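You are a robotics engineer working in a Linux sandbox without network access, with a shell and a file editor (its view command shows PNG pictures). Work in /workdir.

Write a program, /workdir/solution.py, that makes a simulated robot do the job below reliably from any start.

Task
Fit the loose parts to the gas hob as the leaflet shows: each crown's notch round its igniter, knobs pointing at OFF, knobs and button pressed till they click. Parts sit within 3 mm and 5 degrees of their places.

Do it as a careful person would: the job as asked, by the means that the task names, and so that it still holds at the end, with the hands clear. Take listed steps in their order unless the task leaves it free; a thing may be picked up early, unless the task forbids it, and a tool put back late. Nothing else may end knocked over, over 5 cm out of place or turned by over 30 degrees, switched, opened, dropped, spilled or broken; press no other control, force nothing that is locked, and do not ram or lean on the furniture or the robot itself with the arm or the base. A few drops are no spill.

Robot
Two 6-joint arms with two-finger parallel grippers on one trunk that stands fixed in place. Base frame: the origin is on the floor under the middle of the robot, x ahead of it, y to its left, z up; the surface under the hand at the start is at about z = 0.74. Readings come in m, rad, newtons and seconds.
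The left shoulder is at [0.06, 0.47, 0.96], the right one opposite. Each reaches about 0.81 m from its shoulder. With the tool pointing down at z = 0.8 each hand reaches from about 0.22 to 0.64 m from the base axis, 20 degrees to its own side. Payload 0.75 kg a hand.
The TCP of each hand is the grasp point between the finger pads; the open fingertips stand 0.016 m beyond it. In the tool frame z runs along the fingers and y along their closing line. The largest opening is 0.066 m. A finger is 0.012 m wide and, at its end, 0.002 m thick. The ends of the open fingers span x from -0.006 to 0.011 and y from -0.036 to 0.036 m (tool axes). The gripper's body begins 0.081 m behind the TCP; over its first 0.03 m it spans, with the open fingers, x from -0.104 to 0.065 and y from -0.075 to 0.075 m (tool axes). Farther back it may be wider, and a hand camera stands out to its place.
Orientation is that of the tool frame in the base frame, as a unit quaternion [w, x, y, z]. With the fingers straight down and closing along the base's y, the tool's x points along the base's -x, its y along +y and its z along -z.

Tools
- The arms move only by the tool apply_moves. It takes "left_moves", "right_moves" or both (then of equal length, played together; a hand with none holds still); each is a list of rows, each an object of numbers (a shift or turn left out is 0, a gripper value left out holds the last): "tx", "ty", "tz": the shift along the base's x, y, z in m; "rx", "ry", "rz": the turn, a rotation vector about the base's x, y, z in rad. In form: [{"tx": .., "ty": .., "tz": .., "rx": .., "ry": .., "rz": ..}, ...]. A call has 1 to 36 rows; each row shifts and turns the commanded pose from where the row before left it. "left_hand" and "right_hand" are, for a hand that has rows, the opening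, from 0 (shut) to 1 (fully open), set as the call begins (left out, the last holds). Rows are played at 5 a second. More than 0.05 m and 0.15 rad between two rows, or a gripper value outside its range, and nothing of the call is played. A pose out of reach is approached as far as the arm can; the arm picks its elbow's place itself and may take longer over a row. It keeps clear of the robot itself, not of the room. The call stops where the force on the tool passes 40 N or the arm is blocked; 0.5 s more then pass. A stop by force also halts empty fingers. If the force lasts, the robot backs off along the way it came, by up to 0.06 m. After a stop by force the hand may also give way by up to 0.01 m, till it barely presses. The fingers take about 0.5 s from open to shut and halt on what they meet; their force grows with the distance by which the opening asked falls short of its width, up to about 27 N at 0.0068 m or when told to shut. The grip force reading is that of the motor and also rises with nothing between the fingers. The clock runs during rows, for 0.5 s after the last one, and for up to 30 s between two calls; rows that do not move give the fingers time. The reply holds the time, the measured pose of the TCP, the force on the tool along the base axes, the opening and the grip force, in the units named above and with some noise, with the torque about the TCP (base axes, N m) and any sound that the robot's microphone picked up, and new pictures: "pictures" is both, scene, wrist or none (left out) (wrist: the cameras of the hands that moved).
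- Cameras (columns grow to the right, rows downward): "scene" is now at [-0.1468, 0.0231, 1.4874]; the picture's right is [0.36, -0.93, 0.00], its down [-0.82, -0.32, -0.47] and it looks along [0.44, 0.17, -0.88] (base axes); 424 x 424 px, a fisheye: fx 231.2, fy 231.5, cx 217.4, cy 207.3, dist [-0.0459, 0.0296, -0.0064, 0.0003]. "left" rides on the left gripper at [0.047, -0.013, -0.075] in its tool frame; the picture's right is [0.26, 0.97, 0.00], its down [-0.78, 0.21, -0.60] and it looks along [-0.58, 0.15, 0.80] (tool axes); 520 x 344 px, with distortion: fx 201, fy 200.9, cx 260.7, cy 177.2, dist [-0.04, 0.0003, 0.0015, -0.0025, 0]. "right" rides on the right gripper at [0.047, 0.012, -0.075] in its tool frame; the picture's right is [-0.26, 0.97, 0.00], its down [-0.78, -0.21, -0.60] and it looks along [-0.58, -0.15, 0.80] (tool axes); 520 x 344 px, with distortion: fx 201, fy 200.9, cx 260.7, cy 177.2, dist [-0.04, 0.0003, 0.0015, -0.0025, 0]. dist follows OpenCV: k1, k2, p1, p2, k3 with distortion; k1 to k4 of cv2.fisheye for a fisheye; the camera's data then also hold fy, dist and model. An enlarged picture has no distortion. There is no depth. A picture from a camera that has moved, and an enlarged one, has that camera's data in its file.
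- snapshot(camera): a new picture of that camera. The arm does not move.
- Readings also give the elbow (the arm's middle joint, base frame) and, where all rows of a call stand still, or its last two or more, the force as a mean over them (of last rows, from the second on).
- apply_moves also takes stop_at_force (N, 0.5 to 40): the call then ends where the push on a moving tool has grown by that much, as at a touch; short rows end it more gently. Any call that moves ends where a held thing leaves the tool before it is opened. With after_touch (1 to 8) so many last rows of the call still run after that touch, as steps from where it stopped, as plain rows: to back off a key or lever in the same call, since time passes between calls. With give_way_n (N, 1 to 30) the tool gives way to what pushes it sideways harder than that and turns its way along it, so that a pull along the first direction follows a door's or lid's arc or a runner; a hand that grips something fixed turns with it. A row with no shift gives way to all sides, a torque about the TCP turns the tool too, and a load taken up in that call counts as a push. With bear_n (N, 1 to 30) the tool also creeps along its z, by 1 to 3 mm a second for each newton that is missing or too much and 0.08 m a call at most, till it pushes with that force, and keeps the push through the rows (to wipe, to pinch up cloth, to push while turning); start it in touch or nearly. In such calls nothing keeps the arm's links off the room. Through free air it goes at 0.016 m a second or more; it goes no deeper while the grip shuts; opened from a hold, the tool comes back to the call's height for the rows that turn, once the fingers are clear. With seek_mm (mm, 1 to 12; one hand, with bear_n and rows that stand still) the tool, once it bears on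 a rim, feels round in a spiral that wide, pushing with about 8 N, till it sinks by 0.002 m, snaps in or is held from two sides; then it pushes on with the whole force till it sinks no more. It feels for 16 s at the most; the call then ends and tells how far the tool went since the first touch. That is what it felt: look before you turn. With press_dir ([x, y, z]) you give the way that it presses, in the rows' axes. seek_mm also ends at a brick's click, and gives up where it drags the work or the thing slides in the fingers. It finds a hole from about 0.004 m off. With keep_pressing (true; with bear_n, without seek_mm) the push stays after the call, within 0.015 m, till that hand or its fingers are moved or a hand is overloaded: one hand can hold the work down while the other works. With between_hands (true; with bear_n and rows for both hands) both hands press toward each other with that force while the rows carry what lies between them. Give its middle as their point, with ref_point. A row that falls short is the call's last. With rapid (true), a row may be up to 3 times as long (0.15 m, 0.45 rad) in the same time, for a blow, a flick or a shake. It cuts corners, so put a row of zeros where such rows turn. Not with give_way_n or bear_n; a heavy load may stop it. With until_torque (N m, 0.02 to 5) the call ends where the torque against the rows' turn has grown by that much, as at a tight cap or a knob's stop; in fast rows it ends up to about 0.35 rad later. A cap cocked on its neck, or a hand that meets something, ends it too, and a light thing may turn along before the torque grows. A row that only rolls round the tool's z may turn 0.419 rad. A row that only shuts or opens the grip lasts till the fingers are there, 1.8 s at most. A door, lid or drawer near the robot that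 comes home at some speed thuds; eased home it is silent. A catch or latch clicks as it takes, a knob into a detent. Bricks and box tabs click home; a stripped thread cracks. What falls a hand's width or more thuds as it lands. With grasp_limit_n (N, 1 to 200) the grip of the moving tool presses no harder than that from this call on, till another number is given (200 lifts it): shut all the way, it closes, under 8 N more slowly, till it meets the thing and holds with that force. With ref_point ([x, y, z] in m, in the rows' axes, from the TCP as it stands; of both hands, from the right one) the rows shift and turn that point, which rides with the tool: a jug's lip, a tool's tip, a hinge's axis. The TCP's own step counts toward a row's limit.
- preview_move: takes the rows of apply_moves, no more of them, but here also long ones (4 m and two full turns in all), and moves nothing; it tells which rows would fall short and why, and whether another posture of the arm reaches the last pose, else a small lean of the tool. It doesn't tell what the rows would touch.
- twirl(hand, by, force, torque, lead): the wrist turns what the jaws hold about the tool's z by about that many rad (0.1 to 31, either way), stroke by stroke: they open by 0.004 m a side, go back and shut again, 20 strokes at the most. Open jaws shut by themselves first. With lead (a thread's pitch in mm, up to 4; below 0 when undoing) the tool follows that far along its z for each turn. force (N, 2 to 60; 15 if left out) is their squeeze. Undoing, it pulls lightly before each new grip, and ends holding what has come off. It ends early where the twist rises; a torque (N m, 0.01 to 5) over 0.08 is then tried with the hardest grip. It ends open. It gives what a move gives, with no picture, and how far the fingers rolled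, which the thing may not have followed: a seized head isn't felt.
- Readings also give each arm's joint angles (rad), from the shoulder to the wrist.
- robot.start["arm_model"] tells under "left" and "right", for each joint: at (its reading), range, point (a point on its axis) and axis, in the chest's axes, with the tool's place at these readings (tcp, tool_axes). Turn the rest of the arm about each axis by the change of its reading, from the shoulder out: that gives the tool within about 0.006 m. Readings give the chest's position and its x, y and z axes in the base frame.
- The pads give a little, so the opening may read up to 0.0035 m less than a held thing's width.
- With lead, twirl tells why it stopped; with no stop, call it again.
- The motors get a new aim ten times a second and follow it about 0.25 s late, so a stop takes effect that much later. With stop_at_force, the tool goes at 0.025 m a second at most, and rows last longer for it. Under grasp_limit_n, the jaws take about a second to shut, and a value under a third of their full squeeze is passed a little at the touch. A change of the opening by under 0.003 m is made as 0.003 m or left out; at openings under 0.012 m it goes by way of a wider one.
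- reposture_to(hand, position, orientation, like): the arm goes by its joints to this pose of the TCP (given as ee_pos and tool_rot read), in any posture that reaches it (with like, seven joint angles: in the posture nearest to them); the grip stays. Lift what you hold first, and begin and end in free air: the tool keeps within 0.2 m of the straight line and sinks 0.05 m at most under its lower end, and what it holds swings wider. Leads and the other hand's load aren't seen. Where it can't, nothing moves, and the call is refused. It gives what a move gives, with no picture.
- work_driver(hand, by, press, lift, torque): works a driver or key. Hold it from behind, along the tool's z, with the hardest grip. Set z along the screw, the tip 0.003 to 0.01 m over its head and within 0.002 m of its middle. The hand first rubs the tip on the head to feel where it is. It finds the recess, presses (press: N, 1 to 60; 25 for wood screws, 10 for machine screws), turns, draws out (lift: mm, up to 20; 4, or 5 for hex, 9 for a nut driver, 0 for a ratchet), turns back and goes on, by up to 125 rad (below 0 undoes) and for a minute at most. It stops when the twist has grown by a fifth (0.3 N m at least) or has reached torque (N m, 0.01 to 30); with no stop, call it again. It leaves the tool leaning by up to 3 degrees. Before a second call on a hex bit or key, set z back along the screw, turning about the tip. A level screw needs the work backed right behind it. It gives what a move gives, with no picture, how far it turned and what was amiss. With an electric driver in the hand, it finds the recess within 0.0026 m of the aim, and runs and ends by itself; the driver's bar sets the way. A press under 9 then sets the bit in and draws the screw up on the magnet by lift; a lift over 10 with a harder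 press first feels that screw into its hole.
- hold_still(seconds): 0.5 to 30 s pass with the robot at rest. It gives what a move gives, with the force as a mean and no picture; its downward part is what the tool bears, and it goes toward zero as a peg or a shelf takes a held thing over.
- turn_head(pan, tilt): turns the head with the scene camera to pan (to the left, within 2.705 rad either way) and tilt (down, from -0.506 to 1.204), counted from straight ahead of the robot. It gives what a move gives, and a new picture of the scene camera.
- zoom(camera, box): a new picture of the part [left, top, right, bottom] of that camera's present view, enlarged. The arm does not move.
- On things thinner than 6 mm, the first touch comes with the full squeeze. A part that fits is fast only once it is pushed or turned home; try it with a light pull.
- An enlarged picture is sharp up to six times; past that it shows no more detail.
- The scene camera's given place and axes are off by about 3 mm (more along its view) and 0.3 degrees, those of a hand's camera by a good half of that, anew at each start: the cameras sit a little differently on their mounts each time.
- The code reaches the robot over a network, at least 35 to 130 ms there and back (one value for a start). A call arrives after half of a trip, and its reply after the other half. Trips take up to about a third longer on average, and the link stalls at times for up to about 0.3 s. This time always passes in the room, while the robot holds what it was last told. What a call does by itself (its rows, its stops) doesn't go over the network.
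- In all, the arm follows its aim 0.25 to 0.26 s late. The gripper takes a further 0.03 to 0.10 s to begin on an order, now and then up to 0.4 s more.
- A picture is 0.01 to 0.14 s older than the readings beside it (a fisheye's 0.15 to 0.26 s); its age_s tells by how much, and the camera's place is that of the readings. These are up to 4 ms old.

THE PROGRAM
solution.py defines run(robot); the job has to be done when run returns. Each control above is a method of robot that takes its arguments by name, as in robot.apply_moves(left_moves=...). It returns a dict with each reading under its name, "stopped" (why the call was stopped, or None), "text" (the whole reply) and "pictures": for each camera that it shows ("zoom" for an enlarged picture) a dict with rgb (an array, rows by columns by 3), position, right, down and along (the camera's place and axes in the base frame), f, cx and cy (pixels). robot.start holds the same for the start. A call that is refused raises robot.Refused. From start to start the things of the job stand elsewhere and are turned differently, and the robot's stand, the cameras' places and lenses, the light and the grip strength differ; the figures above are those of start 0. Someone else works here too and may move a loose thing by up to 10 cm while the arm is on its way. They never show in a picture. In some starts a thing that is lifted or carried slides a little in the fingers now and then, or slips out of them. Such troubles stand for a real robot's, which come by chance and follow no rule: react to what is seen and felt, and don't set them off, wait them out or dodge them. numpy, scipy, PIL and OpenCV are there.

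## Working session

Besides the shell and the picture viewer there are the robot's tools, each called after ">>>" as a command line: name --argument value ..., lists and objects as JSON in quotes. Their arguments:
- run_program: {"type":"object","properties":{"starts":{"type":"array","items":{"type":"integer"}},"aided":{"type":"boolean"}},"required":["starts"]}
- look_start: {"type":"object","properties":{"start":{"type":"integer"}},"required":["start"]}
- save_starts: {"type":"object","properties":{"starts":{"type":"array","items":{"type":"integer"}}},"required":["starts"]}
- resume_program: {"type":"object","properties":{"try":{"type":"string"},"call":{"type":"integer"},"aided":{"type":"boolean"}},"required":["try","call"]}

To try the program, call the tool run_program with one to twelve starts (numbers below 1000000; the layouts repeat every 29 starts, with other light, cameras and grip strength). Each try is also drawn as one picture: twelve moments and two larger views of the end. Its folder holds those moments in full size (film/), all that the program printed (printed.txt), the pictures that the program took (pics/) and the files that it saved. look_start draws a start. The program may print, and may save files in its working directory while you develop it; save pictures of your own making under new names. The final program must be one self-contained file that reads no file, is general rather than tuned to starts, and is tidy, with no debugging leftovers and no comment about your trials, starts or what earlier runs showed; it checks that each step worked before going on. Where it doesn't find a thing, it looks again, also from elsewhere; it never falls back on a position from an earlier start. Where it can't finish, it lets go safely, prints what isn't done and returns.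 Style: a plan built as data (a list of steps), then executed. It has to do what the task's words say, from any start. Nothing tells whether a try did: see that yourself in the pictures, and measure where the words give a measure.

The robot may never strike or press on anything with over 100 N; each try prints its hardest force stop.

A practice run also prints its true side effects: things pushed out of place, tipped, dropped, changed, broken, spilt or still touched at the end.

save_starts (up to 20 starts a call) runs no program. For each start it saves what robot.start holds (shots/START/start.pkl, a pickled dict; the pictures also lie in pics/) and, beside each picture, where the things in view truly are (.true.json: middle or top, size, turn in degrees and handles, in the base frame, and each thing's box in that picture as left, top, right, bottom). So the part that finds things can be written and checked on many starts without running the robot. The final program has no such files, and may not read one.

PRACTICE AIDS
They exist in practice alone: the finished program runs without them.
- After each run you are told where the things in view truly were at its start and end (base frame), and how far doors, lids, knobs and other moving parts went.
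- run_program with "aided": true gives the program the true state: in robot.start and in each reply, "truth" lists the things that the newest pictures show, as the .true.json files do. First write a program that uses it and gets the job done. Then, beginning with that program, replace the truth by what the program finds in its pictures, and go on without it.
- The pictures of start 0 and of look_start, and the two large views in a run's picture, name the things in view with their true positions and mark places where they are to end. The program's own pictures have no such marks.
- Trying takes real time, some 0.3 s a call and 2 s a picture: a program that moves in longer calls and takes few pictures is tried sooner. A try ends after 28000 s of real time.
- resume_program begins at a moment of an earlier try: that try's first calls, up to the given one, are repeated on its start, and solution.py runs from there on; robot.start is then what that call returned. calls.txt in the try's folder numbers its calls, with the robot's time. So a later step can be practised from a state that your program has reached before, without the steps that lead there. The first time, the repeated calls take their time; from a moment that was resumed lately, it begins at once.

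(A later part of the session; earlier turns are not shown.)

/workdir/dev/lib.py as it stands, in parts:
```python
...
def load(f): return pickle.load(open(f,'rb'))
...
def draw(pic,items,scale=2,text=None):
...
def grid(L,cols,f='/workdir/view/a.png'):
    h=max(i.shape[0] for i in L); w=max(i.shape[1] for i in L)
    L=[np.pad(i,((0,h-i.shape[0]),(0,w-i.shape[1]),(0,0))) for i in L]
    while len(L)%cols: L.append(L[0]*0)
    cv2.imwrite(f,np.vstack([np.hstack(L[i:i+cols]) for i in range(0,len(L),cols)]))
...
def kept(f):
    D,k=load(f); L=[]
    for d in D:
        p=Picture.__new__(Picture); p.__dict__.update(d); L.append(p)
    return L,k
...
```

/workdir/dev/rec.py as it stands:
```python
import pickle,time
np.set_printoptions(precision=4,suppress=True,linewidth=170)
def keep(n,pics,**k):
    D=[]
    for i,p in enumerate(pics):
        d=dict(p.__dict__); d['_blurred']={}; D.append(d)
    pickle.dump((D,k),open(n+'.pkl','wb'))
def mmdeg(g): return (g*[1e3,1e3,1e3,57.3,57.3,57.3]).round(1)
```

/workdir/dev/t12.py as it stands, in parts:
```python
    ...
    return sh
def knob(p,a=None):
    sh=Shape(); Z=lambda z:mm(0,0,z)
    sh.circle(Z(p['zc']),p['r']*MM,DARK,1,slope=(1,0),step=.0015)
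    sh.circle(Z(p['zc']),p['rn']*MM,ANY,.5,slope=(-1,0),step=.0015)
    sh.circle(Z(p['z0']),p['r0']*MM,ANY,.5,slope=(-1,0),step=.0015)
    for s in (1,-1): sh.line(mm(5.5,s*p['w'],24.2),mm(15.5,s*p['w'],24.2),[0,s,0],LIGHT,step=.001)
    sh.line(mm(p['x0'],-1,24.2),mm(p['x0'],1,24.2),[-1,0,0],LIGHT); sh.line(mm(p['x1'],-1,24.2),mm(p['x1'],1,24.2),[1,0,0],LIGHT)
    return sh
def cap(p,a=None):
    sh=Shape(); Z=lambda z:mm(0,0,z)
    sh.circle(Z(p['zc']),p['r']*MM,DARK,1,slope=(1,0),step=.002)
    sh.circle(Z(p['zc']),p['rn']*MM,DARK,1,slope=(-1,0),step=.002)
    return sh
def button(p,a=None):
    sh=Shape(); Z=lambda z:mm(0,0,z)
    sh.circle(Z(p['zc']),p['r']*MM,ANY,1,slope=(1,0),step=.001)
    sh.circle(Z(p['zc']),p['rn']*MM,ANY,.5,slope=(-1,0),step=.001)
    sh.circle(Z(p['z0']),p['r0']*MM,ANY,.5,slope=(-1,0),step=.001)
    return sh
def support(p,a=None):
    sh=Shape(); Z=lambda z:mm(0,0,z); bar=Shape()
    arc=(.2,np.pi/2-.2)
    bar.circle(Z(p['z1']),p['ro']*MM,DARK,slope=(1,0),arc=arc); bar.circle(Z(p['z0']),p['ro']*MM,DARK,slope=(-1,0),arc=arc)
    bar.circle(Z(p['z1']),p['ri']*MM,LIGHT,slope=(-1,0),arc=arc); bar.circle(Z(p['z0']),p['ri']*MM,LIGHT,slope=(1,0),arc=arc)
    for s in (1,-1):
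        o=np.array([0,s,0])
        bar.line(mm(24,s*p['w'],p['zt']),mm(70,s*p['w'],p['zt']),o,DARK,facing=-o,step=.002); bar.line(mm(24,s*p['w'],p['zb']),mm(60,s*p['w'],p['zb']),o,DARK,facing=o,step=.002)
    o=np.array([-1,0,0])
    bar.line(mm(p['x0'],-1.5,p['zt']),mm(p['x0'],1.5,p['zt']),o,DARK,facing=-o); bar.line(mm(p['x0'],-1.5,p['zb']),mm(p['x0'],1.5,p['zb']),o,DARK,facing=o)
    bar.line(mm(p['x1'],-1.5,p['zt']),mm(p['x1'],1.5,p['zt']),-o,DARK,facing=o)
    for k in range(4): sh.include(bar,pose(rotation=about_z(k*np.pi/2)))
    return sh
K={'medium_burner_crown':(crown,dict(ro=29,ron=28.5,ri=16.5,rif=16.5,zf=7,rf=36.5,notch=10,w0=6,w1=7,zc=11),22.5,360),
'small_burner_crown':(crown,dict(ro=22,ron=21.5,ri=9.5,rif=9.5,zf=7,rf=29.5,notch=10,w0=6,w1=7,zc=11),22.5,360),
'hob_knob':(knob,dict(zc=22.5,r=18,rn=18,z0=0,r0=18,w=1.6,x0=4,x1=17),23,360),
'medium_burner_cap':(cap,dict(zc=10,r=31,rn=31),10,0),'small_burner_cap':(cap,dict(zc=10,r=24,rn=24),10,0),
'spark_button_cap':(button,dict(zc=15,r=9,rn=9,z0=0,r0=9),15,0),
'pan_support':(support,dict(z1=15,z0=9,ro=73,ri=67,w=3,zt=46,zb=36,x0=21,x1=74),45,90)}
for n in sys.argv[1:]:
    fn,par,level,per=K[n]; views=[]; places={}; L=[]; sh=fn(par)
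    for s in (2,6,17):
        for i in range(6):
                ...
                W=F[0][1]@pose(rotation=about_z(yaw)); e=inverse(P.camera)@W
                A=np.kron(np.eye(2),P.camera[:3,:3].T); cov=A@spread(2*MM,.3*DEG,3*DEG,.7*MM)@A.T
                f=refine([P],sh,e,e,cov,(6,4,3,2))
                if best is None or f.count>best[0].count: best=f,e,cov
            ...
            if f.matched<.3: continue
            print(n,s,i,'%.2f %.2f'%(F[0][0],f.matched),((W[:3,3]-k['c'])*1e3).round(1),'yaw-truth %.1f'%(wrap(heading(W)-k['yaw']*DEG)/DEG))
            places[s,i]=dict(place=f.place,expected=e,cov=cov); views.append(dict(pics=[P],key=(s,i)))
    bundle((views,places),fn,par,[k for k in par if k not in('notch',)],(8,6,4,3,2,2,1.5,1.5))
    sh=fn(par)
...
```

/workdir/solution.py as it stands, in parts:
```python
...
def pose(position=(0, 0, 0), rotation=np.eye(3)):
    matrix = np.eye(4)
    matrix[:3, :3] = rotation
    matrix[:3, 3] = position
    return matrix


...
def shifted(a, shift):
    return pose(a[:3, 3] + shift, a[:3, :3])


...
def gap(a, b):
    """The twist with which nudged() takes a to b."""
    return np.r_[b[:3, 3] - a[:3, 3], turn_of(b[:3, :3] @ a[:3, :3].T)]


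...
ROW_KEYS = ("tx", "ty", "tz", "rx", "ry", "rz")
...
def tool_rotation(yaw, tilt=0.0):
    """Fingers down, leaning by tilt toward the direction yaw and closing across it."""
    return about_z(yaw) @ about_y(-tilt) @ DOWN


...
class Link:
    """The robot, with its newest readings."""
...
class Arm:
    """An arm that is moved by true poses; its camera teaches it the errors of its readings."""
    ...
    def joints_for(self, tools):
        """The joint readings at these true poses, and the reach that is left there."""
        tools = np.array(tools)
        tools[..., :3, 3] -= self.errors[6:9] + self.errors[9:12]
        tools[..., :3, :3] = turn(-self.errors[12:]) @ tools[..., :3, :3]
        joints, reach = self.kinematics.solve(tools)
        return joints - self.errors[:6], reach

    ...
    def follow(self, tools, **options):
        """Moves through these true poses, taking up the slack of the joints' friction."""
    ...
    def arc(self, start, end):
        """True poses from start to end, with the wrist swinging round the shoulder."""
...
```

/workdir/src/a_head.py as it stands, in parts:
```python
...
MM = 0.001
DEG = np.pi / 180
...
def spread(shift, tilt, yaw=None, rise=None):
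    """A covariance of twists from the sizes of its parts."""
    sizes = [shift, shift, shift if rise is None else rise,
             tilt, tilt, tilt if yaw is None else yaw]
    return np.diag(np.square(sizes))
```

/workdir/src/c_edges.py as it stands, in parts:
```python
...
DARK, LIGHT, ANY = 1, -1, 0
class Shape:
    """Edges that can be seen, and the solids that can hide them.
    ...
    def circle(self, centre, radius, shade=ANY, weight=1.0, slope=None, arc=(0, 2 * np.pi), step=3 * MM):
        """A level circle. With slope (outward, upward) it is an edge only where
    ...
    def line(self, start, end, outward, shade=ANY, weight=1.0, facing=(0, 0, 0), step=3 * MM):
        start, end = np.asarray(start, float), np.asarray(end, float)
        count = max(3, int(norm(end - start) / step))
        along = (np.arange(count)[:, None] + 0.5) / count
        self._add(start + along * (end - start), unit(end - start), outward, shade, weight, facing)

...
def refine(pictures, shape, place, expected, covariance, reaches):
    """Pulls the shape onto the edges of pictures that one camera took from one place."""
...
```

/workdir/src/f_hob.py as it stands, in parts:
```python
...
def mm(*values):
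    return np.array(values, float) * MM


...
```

View /workdir/view/a.png

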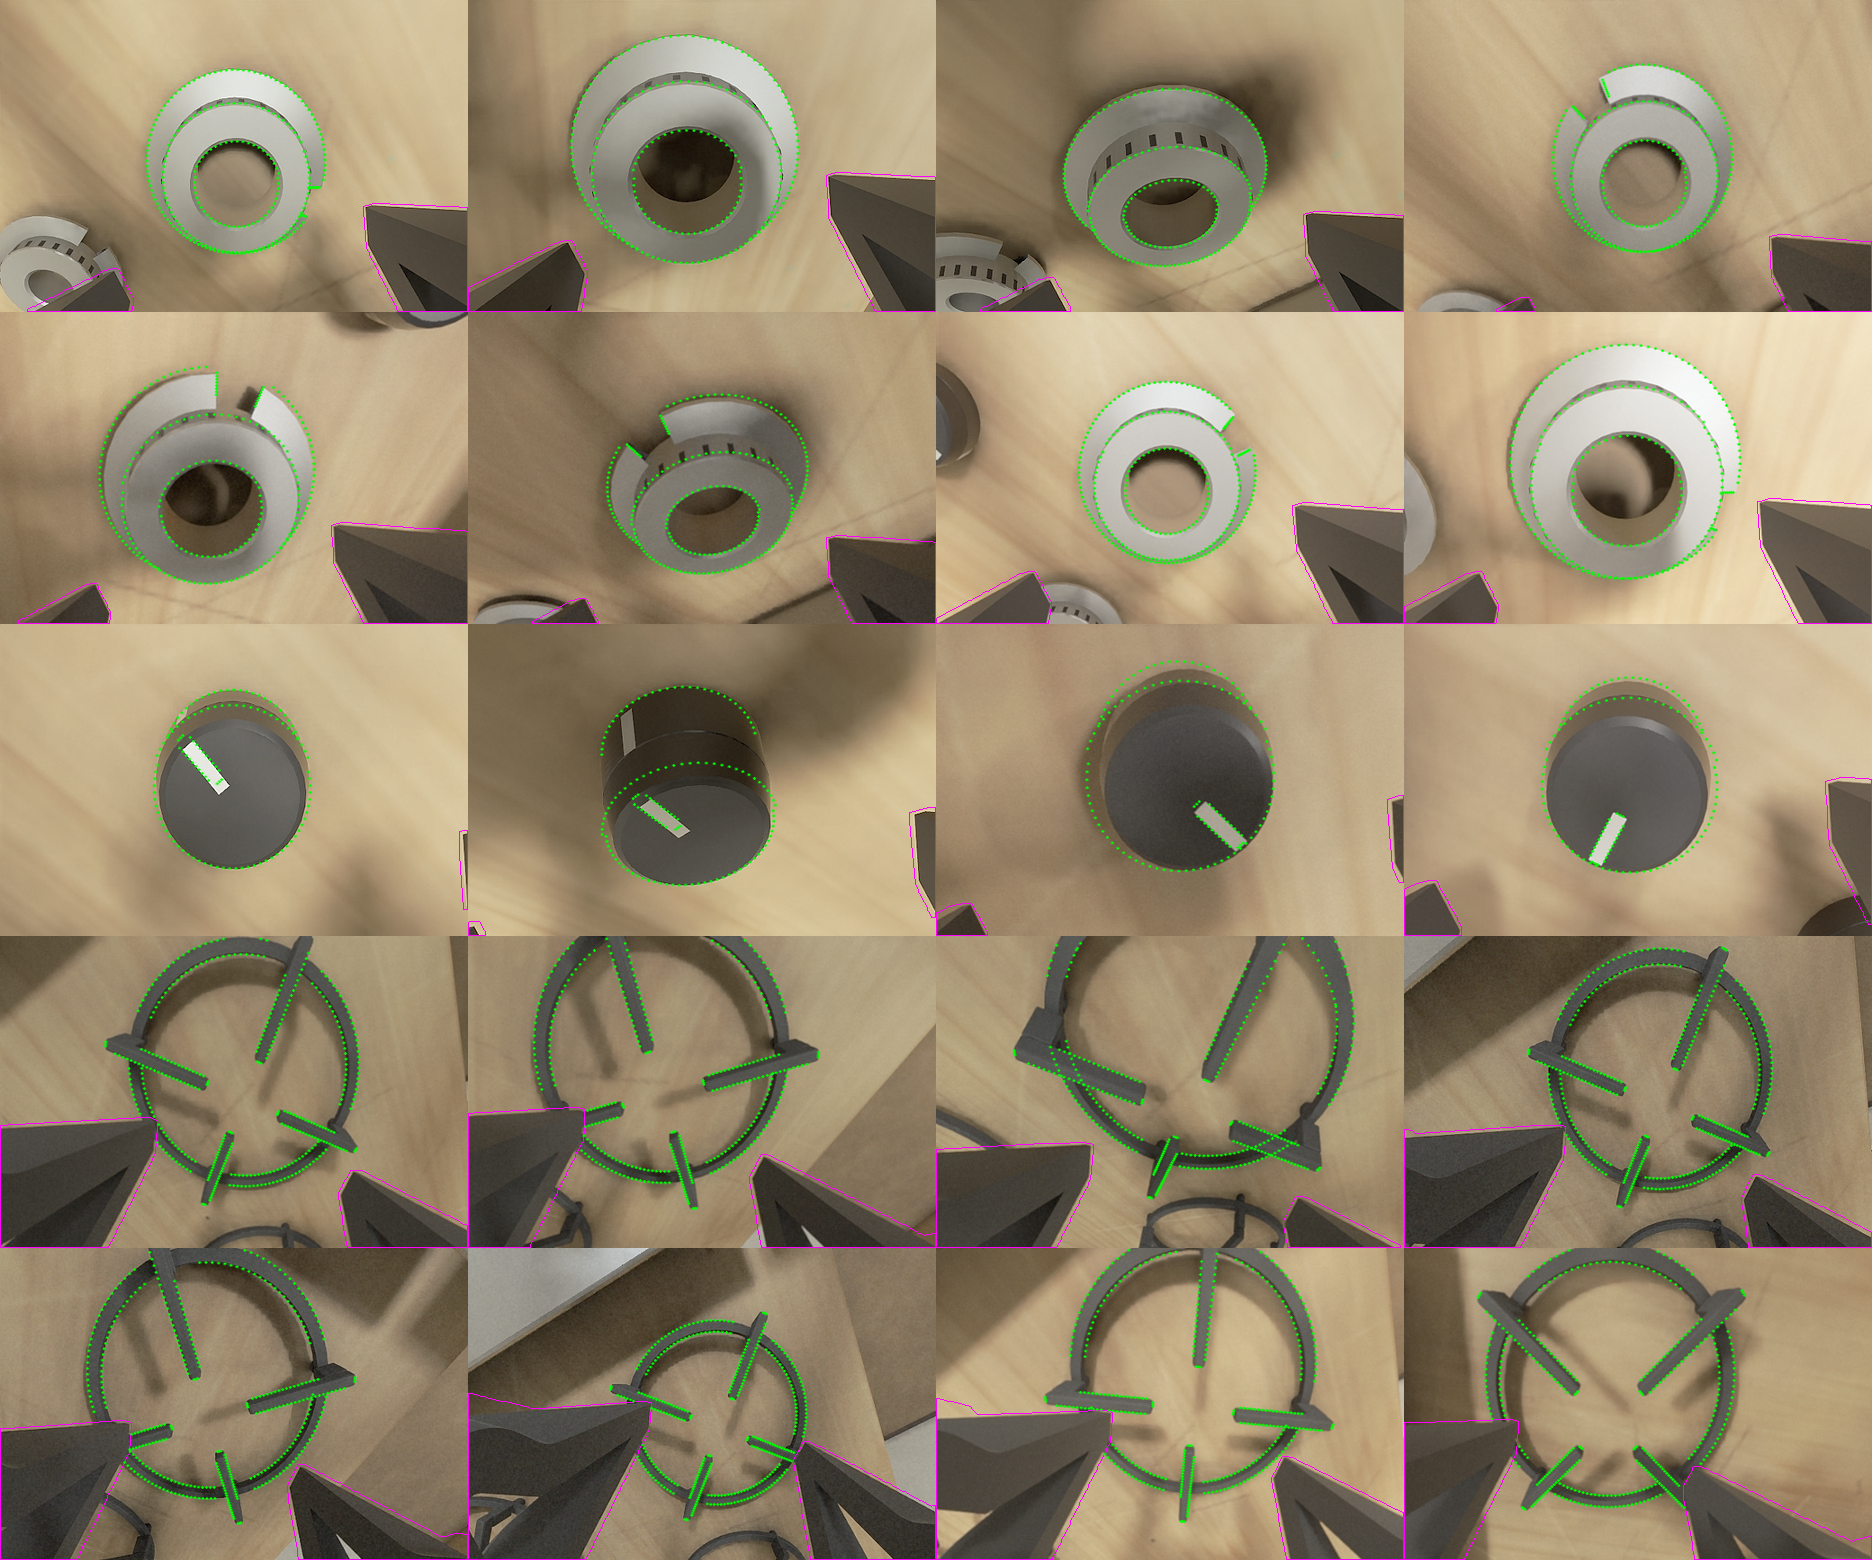

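```bash
cd /workdir; python3 - <<'E'
import json,collections
S=collections.defaultdict(set)
for s in range(29):
    for t in json.load(open(f'shots/{s}/pics/000_scene.true.json'))['things']: S[t['name']].add((tuple(t['size']),tuple(t.get('foot_top_z',())),t['centre'][2]))
for k,v in S.items(): print(k,v)
E
cat > dev/t11.py <<'E'
exec(open('dev/lib.py').read())
L=[]
for n,s,i in [('hob_knob',2,4),('hob_knob',17,4),('medium_burner_crown',6,4),('small_burner_cap',2,4),('spark_button_cap',2,4),('small_burner_crown',2,4)]:
    P,k=kept(f'runs/012_start{s}/{n}_{i}.pkl'); im=draw(P[0],[],2); L.append(im[40:680,220:820])
grid(L,3)
E
python3 dev/t11.py
```

```text
medium burner crown {((0.073, 0.073, 0.023), (0.74, 0.763), 0.751)}
medium burner cap {((0.062, 0.062, 0.012), (0.74, 0.752), 0.746)}
pan support {((0.143, 0.143, 0.046), (0.74, 0.786), 0.763)}
small burner crown {((0.059, 0.059, 0.023), (0.74, 0.763), 0.751)}
small burner cap {((0.048, 0.048, 0.012), (0.74, 0.752), 0.746)}
hob knob {((0.036, 0.036, 0.024), (0.74, 0.764), 0.752)}
spark button cap {((0.018, 0.018, 0.016), (0.74, 0.756), 0.748)}
gas hob {((0.48, 0.37, 0.067), (0.74, 0.807), 0.773)}
gas hob leaflet {((0.42, 0.193, 0.265), (0.74, 1.005), 0.873)}
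```

View /workdir/view/a.png

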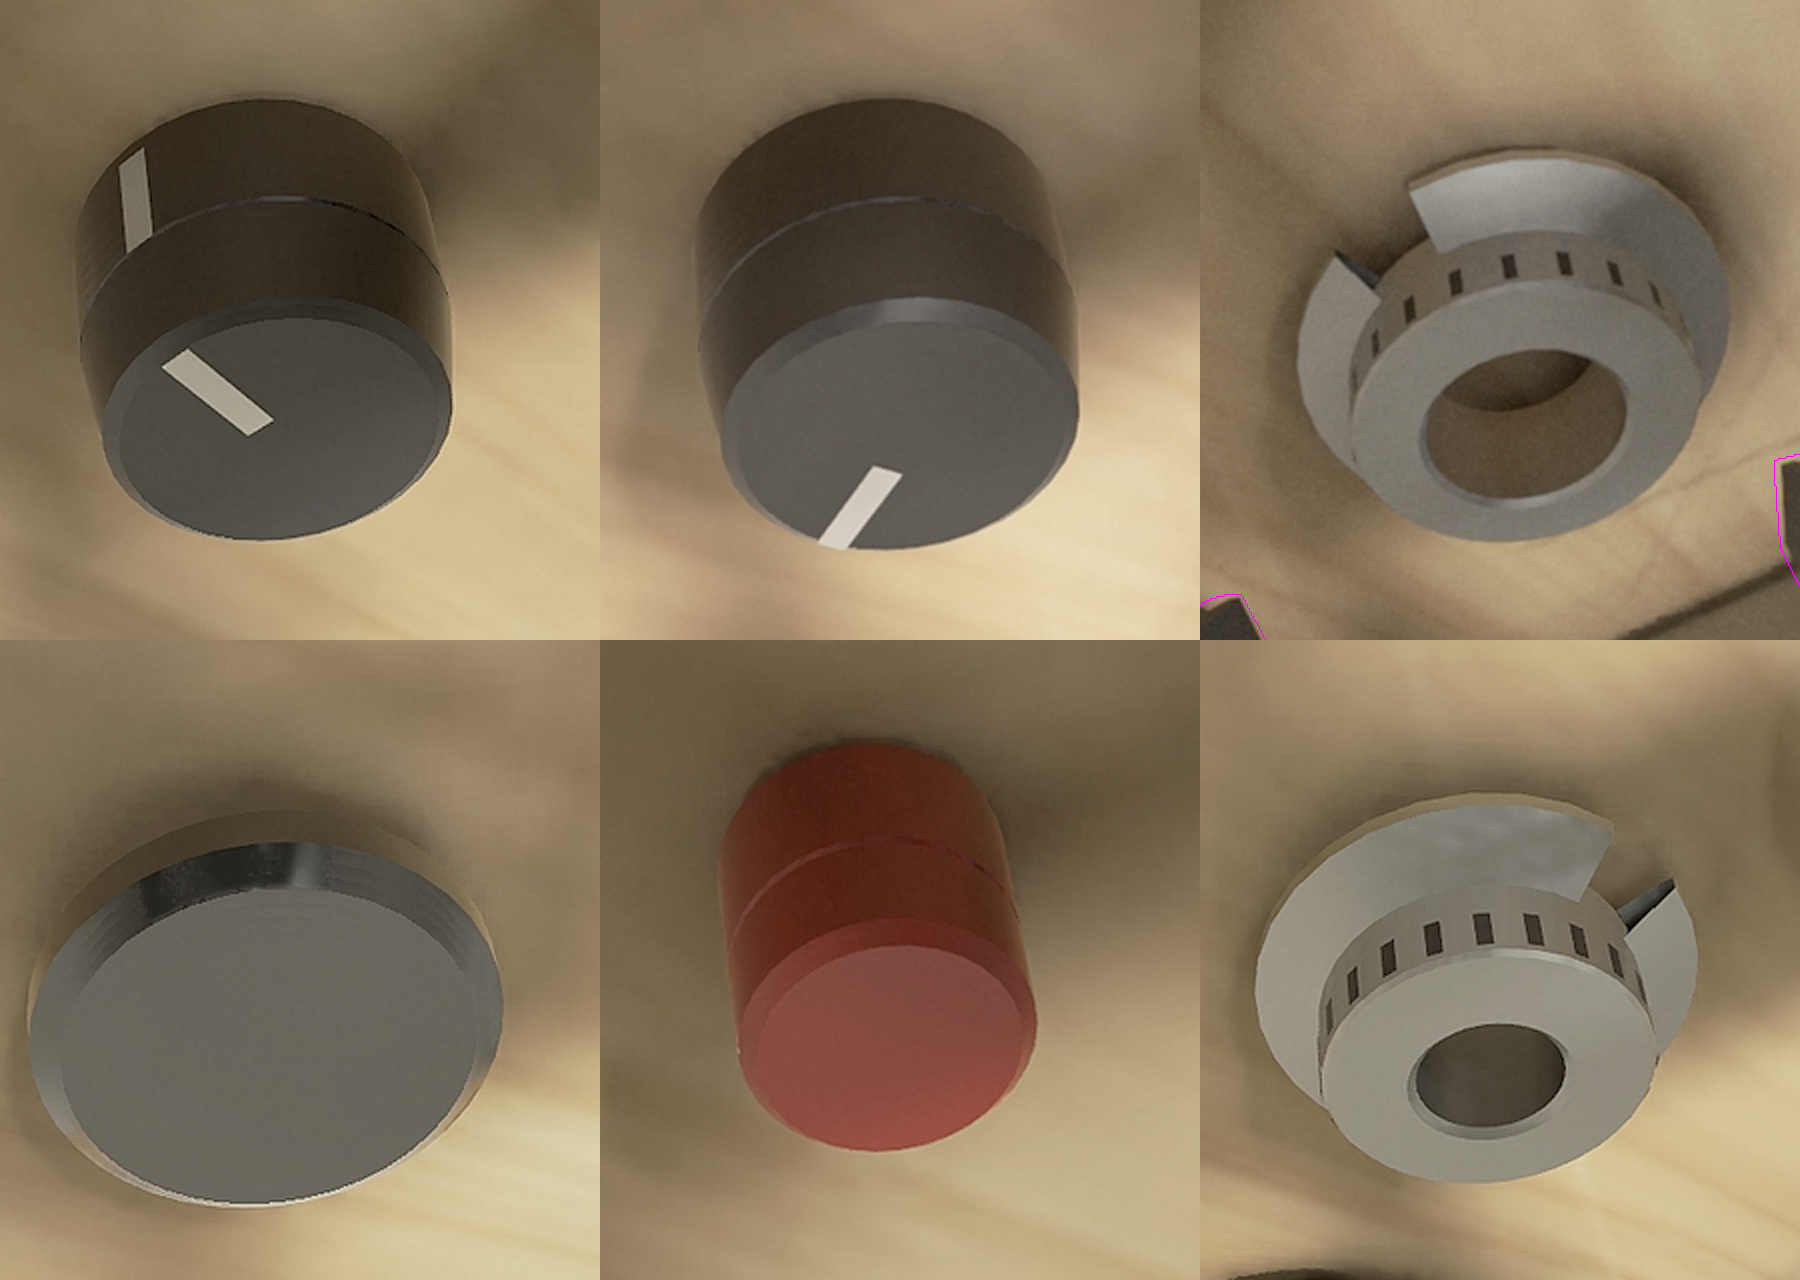

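```bash
cd /workdir; python3 - <<'E'
s=open('dev/t12.py').read()
a=s.index('def knob'); b=s.index('def support')
s=s[:a]+'''def knob(p,a=None):
    sh=Shape(); Z=lambda z:mm(0,0,z)
    sh.circle(Z(p['zc']),p['r']*MM,ANY,1,step=.0015)
    sh.circle(Z(p['zs']),p['rs']*MM,ANY,.4,slope=(-1,-.15),step=.0015)
    sh.circle(Z(p['z0']),18*MM,ANY,.5,slope=(-1,0),step=.0015)
    for s in (1,-1): sh.line(mm(5,s*p['w'],24.2),mm(13.5,s*p['w'],24.2),[0,s,0],LIGHT,step=.001)
    sh.line(mm(p['x0'],-1,24.2),mm(p['x0'],1,24.2),[-1,0,0],LIGHT); sh.line(mm(p['x1'],-1,24.2),mm(p['x1'],1,24.2),[1,0,0],LIGHT)
    return sh
def cap(p,a=None):
    sh=Shape(); Z=lambda z:mm(0,0,z)
    sh.circle(Z(p['zc']),p['R']*MM,ANY,1,step=.002)
    sh.circle(Z(12),p['rn']*MM,ANY,.3,slope=(-1,-.5),step=.002)
    return sh
def button(p,a=None):
    sh=Shape(); Z=lambda z:mm(0,0,z)
    sh.circle(Z(p['zc']),p['r']*MM,ANY,1,slope=(1,0),step=.001)
    sh.circle(Z(16),p['rn']*MM,ANY,.3,slope=(-1,0),step=.001)
    sh.circle(Z(0),9*MM,ANY,1,slope=(-1,0),step=.001)
    return sh
'''+s[b:]
s=s.replace("dict(zc=22.5,r=18,rn=18,z0=0,r0=18,w=1.6,x0=4,x1=17)","dict(zc=22.5,r=16,zs=13,rs=18,z0=0,w=1.5,x0=3,x1=15)")
s=s.replace("dict(zc=10,r=31,rn=31)","dict(zc=9.5,R=31,rn=28.5)").replace("dict(zc=10,r=24,rn=24)","dict(zc=9.5,R=24,rn=21.5)").replace("dict(zc=15,r=9,rn=9,z0=0,r0=9)","dict(zc=15,r=8.8,rn=7.8)")
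s=s.replace("not in('notch',)","not in('notch','R','rf','z0' if 'knob' in n else '','zt')").replace("spread(2*MM,.3*DEG,3*DEG,.7*MM)","spread(2*MM,.4*DEG,3*DEG,3*MM)").replace("(6,4,3,2))","(8,6,4,3,2,2))")
s=s.replace("zf=7,rf=36.5,notch=10,w0=6,w1=7,zc=11","zf=8.5,rf=36.5,notch=10,w0=5.8,w1=7,zc=12").replace("zf=7,rf=29.5","zf=8.5,rf=29.5").replace("ro=29,ron=28.5,ri=16.5,rif=16.5","ro=28.5,ron=28.5,ri=16.5,rif=16.2")
s=s.replace("z1=15,z0=9,ro=73,ri=67,w=3,zt=46,zb=36,x0=21,x1=74","z1=15.5,z0=9,ro=71.5,ri=65.5,w=2.7,zt=46,zb=37,x0=21.8,x1=74")
s=s.replace("            print(n,s,i,'%.2f","            if 0: print(n,s,i,'%.2f")
s=s.replace("    sh=fn(par)\n    for v","""    sh=fn(par); print(n,' '.join('%d.%d:%.2f/%.1f'%(*v['key'],refine(v['pics'],sh,places[v['key']]['place'],places[v['key']]['expected'],places[v['key']]['cov'],(1.5,)).matched,((v['pics'][0].camera@places[v['key']]['place'])[2,3]-.74)*1e3) for v in views))
    for v""")
open('dev/t12.py','w').write(s)
E
python3 dev/t12.py medium_burner_crown small_burner_crown hob_knob pan_support medium_burner_cap small_burner_cap spark_button_cap
```

```text
ro=28.08(0.03) ron=28.72(0.04) ri=16.80(0.04) rif=16.18(0.05) zf=8.65(0.08) w0=5.76(0.07) w1=6.96(0.08) zc=11.25(0.31) | median miss 0.22, <1px 0.93
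medium_burner_crown 2.0:0.88/1.2 2.1:0.89/0.9 2.2:0.86/1.3 2.3:0.86/0.7 2.4:0.74/0.8 2.5:0.89/1.0 6.0:0.85/-1.9 6.1:0.81/-2.3 6.2:0.77/-2.7 6.3:0.78/-2.2 6.4:0.68/-1.2 6.5:0.85/-2.0 17.0:0.91/-0.1 17.1:0.87/-0.4 17.2:0.84/-0.3 17.3:0.87/-0.5 17.4:0.73/0.1
ro=21.51(0.05) ron=21.65(0.04) ri=9.90(0.05) rif=9.47(0.06) zf=9.26(0.09) w0=6.33(0.23) w1=7.57(0.17) zc=12.07(0.35) | median miss 0.25, <1px 0.89
small_burner_crown 2.0:0.83/1.9 2.1:0.79/1.3 2.2:0.84/2.3 2.3:0.82/0.7 2.4:0.75/1.6 2.5:0.82/1.6 6.0:0.55/-0.1 6.1:0.52/-1.8 6.3:0.47/-1.3 6.4:0.53/-1.1 6.5:0.51/-1.3 17.0:0.84/-0.2
zc=22.38(0.10) r=16.43(0.03) zs=12.34(0.12) rs=17.98(0.03) w=1.63(0.02) x0=2.85(0.05) x1=15.08(0.06) | median miss 0.14, <1px 0.96
hob_knob 2.0:0.96/0.8 2.1:0.94/0.7 2.2:0.89/1.0 2.3:0.94/0.9 2.4:0.75/0.8 2.5:0.79/1.0 6.0:0.94/-4.0 6.1:0.95/-4.1 6.2:0.94/-4.3 6.3:0.93/-4.0 6.4:0.81/-3.7 6.5:0.89/-4.2 17.0:0.94/-1.6 17.1:0.95/-1.4 17.2:0.91/-1.3 17.3:0.96/-1.5 17.4:0.79/0.4 17.5:0.92/-1.8
z1=17.18(0.21) z0=10.56(0.23) ro=70.32(0.29) ri=64.65(0.27) w=2.67(0.02) zb=38.29(0.17) x0=21.52(0.10) x1=73.06(0.30) | median miss 0.15, <1px 0.98
pan_support 2.0:0.87/1.9 2.1:0.86/0.9 2.2:0.90/0.8 2.3:0.86/0.7 2.4:0.75/-0.6 2.5:0.86/2.4 6.0:0.86/0.8 6.1:0.85/-0.7 6.2:0.88/-0.8 6.3:0.84/-0.7 6.4:0.72/-0.6 6.5:0.84/0.0 17.0:0.85/1.1 17.1:0.83/-0.5 17.2:0.81/-0.5 17.3:0.84/-0.4 17.4:0.79/-0.9 17.5:0.84/0.6
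zc=9.87(0.10) rn=28.03(0.03) | median miss 0.18, <1px 0.89
medium_burner_cap 2.0:0.90/1.5 2.1:0.56/-0.5 2.2:0.63/1.0 2.3:0.94/0.4 2.4:0.80/1.1 2.5:0.88/1.4 6.0:0.91/-5.7 6.1:0.31/-2.0 6.2:0.41/-1.5 6.3:0.55/-2.5 6.4:0.34/-0.0 17.0:0.89/-2.8 17.1:0.91/-2.9 17.2:0.87/-2.5 17.3:0.43/0.9 17.4:0.73/-2.1 17.5:0.92/-3.1
zc=9.98(0.07) rn=21.03(0.02) | median miss 0.13, <1px 0.95
small_burner_cap 2.0:0.96/1.0 2.1:0.94/1.2 2.2:0.93/1.4 2.3:0.95/0.8 2.4:0.92/1.6 2.5:0.95/1.0 6.0:0.91/-5.0 6.1:0.94/-4.6 6.2:0.44/0.4 6.3:0.92/-4.5 6.4:0.41/-0.1 6.5:0.39/-0.1 17.0:0.96/-2.5 17.1:0.94/-2.2 17.2:0.93/-2.2 17.3:0.93/-2.5 17.4:0.77/-0.2 17.5:0.77/-0.1
zc=14.37(0.10) r=8.96(0.02) rn=8.12(0.03) | median miss 0.13, <1px 0.96
spark_button_cap 2.0:0.95/1.8 2.1:0.93/1.8 2.2:0.92/2.1 2.3:0.94/1.9 2.4:0.80/0.9 2.5:0.80/1.2 6.0:0.91/-2.8 6.1:0.91/-3.1 6.2:0.91/-2.8 6.3:0.90/-2.8 6.4:0.67/0.6 6.5:0.85/-3.1 17.0:0.92/-2.0 17.1:0.91/-1.9 17.2:0.92/-1.6 17.3:0.89/-1.6 17.4:0.75/-0.7 17.5:0.73/-0.7
```

```bash
cd /workdir; python3 - <<'E'
s=open('dev/t12.py').read()
s=s.replace("else '','zt')","else '','ro' if 'sup' in n else '')").replace("spread(2*MM,.4*DEG,3*DEG,3*MM)","spread(2*MM,.4*DEG,3*DEG,1.5*MM)")
open('dev/t12.py','w').write(s)
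E
python3 dev/t12.py pan_support
cat > dev/t11.py <<'E'
exec(open('dev/lib.py').read())
grid([draw(kept(f'runs/012_start{s}/head{i}.pkl')[0][0],[],1) for s in (6,17) for i in (0,1,2,4)],4)
E
python3 dev/t11.py
```

```text
z1=14.56(0.35) z0=7.86(0.37) ri=65.72(0.04) w=2.71(0.02) zt=43.89(0.37) zb=36.07(0.38) x0=21.87(0.06) x1=74.26(0.09) | median miss 0.15, <1px 0.98
pan_support 2.0:0.88/1.2 2.1:0.86/0.7 2.2:0.90/0.6 2.3:0.86/0.6 2.4:0.76/-0.3 2.5:0.86/1.7 6.0:0.86/0.0 6.1:0.86/-0.9 6.2:0.88/-1.0 6.3:0.84/-0.9 6.4:0.73/-0.3 6.5:0.85/-0.6 17.0:0.84/0.3 17.1:0.84/-0.6 17.2:0.82/-0.6 17.3:0.84/-0.5 17.4:0.78/-0.7 17.5:0.84/0.0
```

View /workdir/view/a.png

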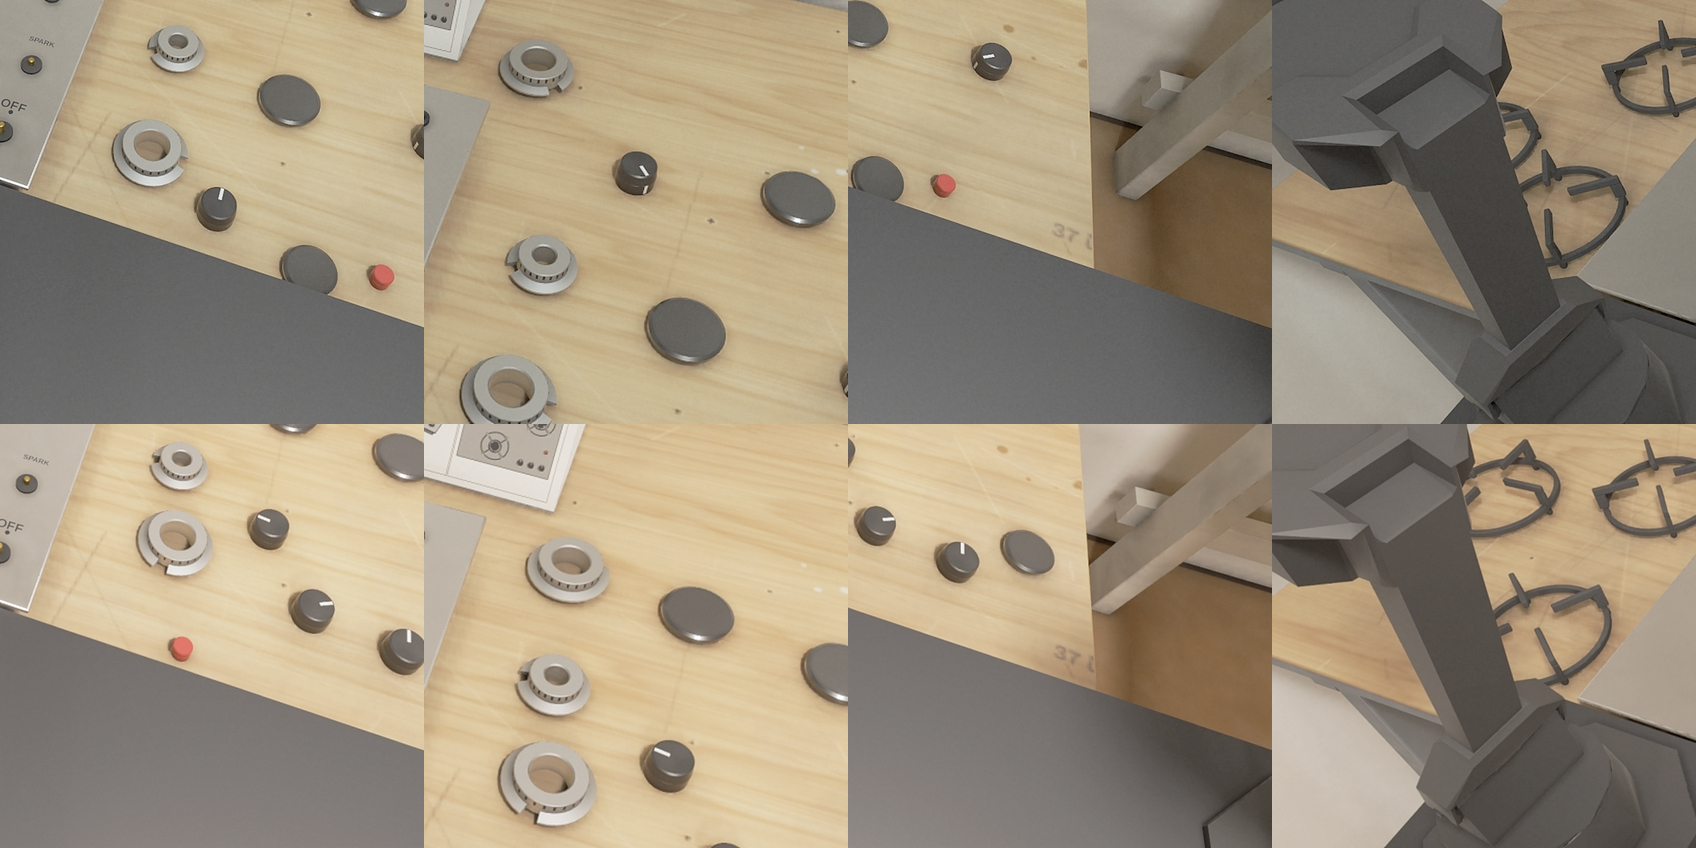

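```bash
cd /workdir
cat > dev/e8.py <<'E'
def run(robot):
    link=Link(robot); a=Arm(link,'right'); rng=np.random.default_rng(0); rec=[]; t0=time.time()
    l=Arm(link,'left'); l.follow(l.arc(l.tool,pose([.1,.72,1.1],tool_rotation(1.4))))
    a.follow(a.arc(a.tool,pose([.35,-.15,.98],tool_rotation(.8))))
    for i in range(500):
        p=np.array([rng.uniform(.2,.33),rng.uniform(-.35,.08),rng.choice([.757,.765,.80,.82,.85])]); yaw=rng.uniform(-np.pi,np.pi); tilt=rng.uniform(-.5,.6)*(rng.random()<.8)
        T=pose(p,tool_rotation(yaw,tilt)); q,re=a.joints_for(T); lim=a.kinematics.limits
        if re<.01 or np.any(q<lim[:,0]+.1) or np.any(q>lim[:,1]-.1) or q[4]<.25: continue
        U=shifted(T,[0.05,0,.15]); path=[a.reading]+list(a.arc(a.tool,U))[2::3]+[U,T]
        rows=[dict(zip(ROW_KEYS,map(float,gap(x,y)))) for x,y in zip(path,path[1:])]
        try: r=robot.preview_move(right_moves=rows)
        except robot.Refused as e: print('refused',e); continue
        rec.append((T,yaw,tilt,len(rows),{k:v for k,v in r.items() if k!='pictures'}))
    pickle.dump(rec,open('rec.pkl','wb')); print(len(rec),time.time()-t0,rec[0][4])
E
cat src/[a-z]_*.py dev/rec.py dev/e8.py > solution.py
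```

```text
(no output)
```

>>> run_program --starts '[6]'

```text
start 6: the program ran to its end; ended at 67 s after 448 calls; force stops 0; side effects: none; picture: runs/013_start6/film.png
truly, at the start (base frame, m): medium burner crown middle [0.67, 0.136, 0.751], turned -46.0 degrees; medium burner cap middle [0.587, -0.127, 0.746], turned 65.0 degrees; pan support middle [0.291, 0.744, 0.763], turned -94.0 degrees; medium burner crown middle [0.302, 0.067, 0.751], turned -2.0 degrees; medium burner cap middle [0.411, -0.053, 0.746], turned 10.0 degrees; pan support middle [0.541, 0.766, 0.763], turned -97.0 degrees; small burner crown middle [0.435, 0.073, 0.751], turned -152.0 degrees; small burner cap middle [0.234, -0.099, 0.746], turned 123.0 degrees; pan support middle [0.349, 0.915, 0.763], turned 174.0 degrees; hob knob middle [0.409, -0.196, 0.752], turned 30.0 degrees; hob knob middle [0.263, -0.008, 0.752], turned -90.0 degrees; hob knob middle [0.564, 0.016, 0.752], turned 128.0 degrees; spark button cap middle [0.25, -0.16, 0.748], turned 23.0 degrees; gas hob middle [0.39, 0.4, 0.773], turned -90.0 degrees
truly, at the end (base frame, m): medium burner crown middle [0.67, 0.136, 0.751], turned -46.0 degrees; medium burner cap middle [0.587, -0.127, 0.746], turned 65.0 degrees; pan support middle [0.291, 0.744, 0.763], turned -94.0 degrees; medium burner crown middle [0.302, 0.067, 0.751], turned -2.0 degrees; medium burner cap middle [0.411, -0.053, 0.746], turned 10.0 degrees; pan support middle [0.541, 0.766, 0.763], turned -97.0 degrees; small burner crown middle [0.435, 0.073, 0.751], turned -152.0 degrees; small burner cap middle [0.234, -0.099, 0.746], turned 123.0 degrees; pan support middle [0.349, 0.915, 0.763], turned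 174.0 degrees; hob knob middle [0.409, -0.196, 0.752], turned 30.0 degrees; hob knob middle [0.263, -0.008, 0.752], turned -90.0 degrees; hob knob middle [0.564, 0.016, 0.752], turned 128.0 degrees; spark button cap middle [0.25, -0.16, 0.748], turned 23.0 degrees
446 77.03688621520996 {'stopped': None, 'text': 'every row is in reach', 'every row is in reach': ''}
```

```bash
cd /workdir; cat > dev/t13.py <<'E'
exec(open('dev/lib.py').read()); import collections,re
rec=load('runs/013_start6/rec.pkl')
C=collections.Counter(re.sub(r'[-\d.]+','#',r[4]['text'])[:330] for r in rec)
for k,v in C.most_common(6): print(v,k)
print([r[4] for r in rec if 'every' not in r[4]['text']][0])
E
python3 dev/t13.py
```

```text
343 every row is in reach
48 right hand would fall short: row # (row #: the arm would meet the robot's body; short by # m and # rad; no clear posture reaches the last pose from here; it does with the tool turned by [#, #, #] rad about the base axes)
16 right hand would fall short: row # (row #: the arm would meet the robot's body; short by # m and # rad; no clear posture reaches the last pose from here)
11 right hand would fall short: row # (row #: the arm is stretched; short by # m and # rad; another posture of the arm reaches the last pose)
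8 right hand would fall short: row #, # (row #: the arm is stretched; short by # m and # rad; another posture of the arm reaches the last pose)
5 right hand would fall short: row #, #, # (row #: the arm is stretched; short by # m and # rad; another posture of the arm reaches the last pose)
{'stopped': None, 'text': "right hand would fall short: row 4 (row 4: the arm would meet the robot's body; short by 0.041 m and 0.0 rad; no clear posture reaches the last pose from here)", 'right hand would fall short': "row 4 (row 4: the arm would meet the robot's body; short by 0.041 m and 0.0 rad; no clear posture reaches the last pose from here)"}
```

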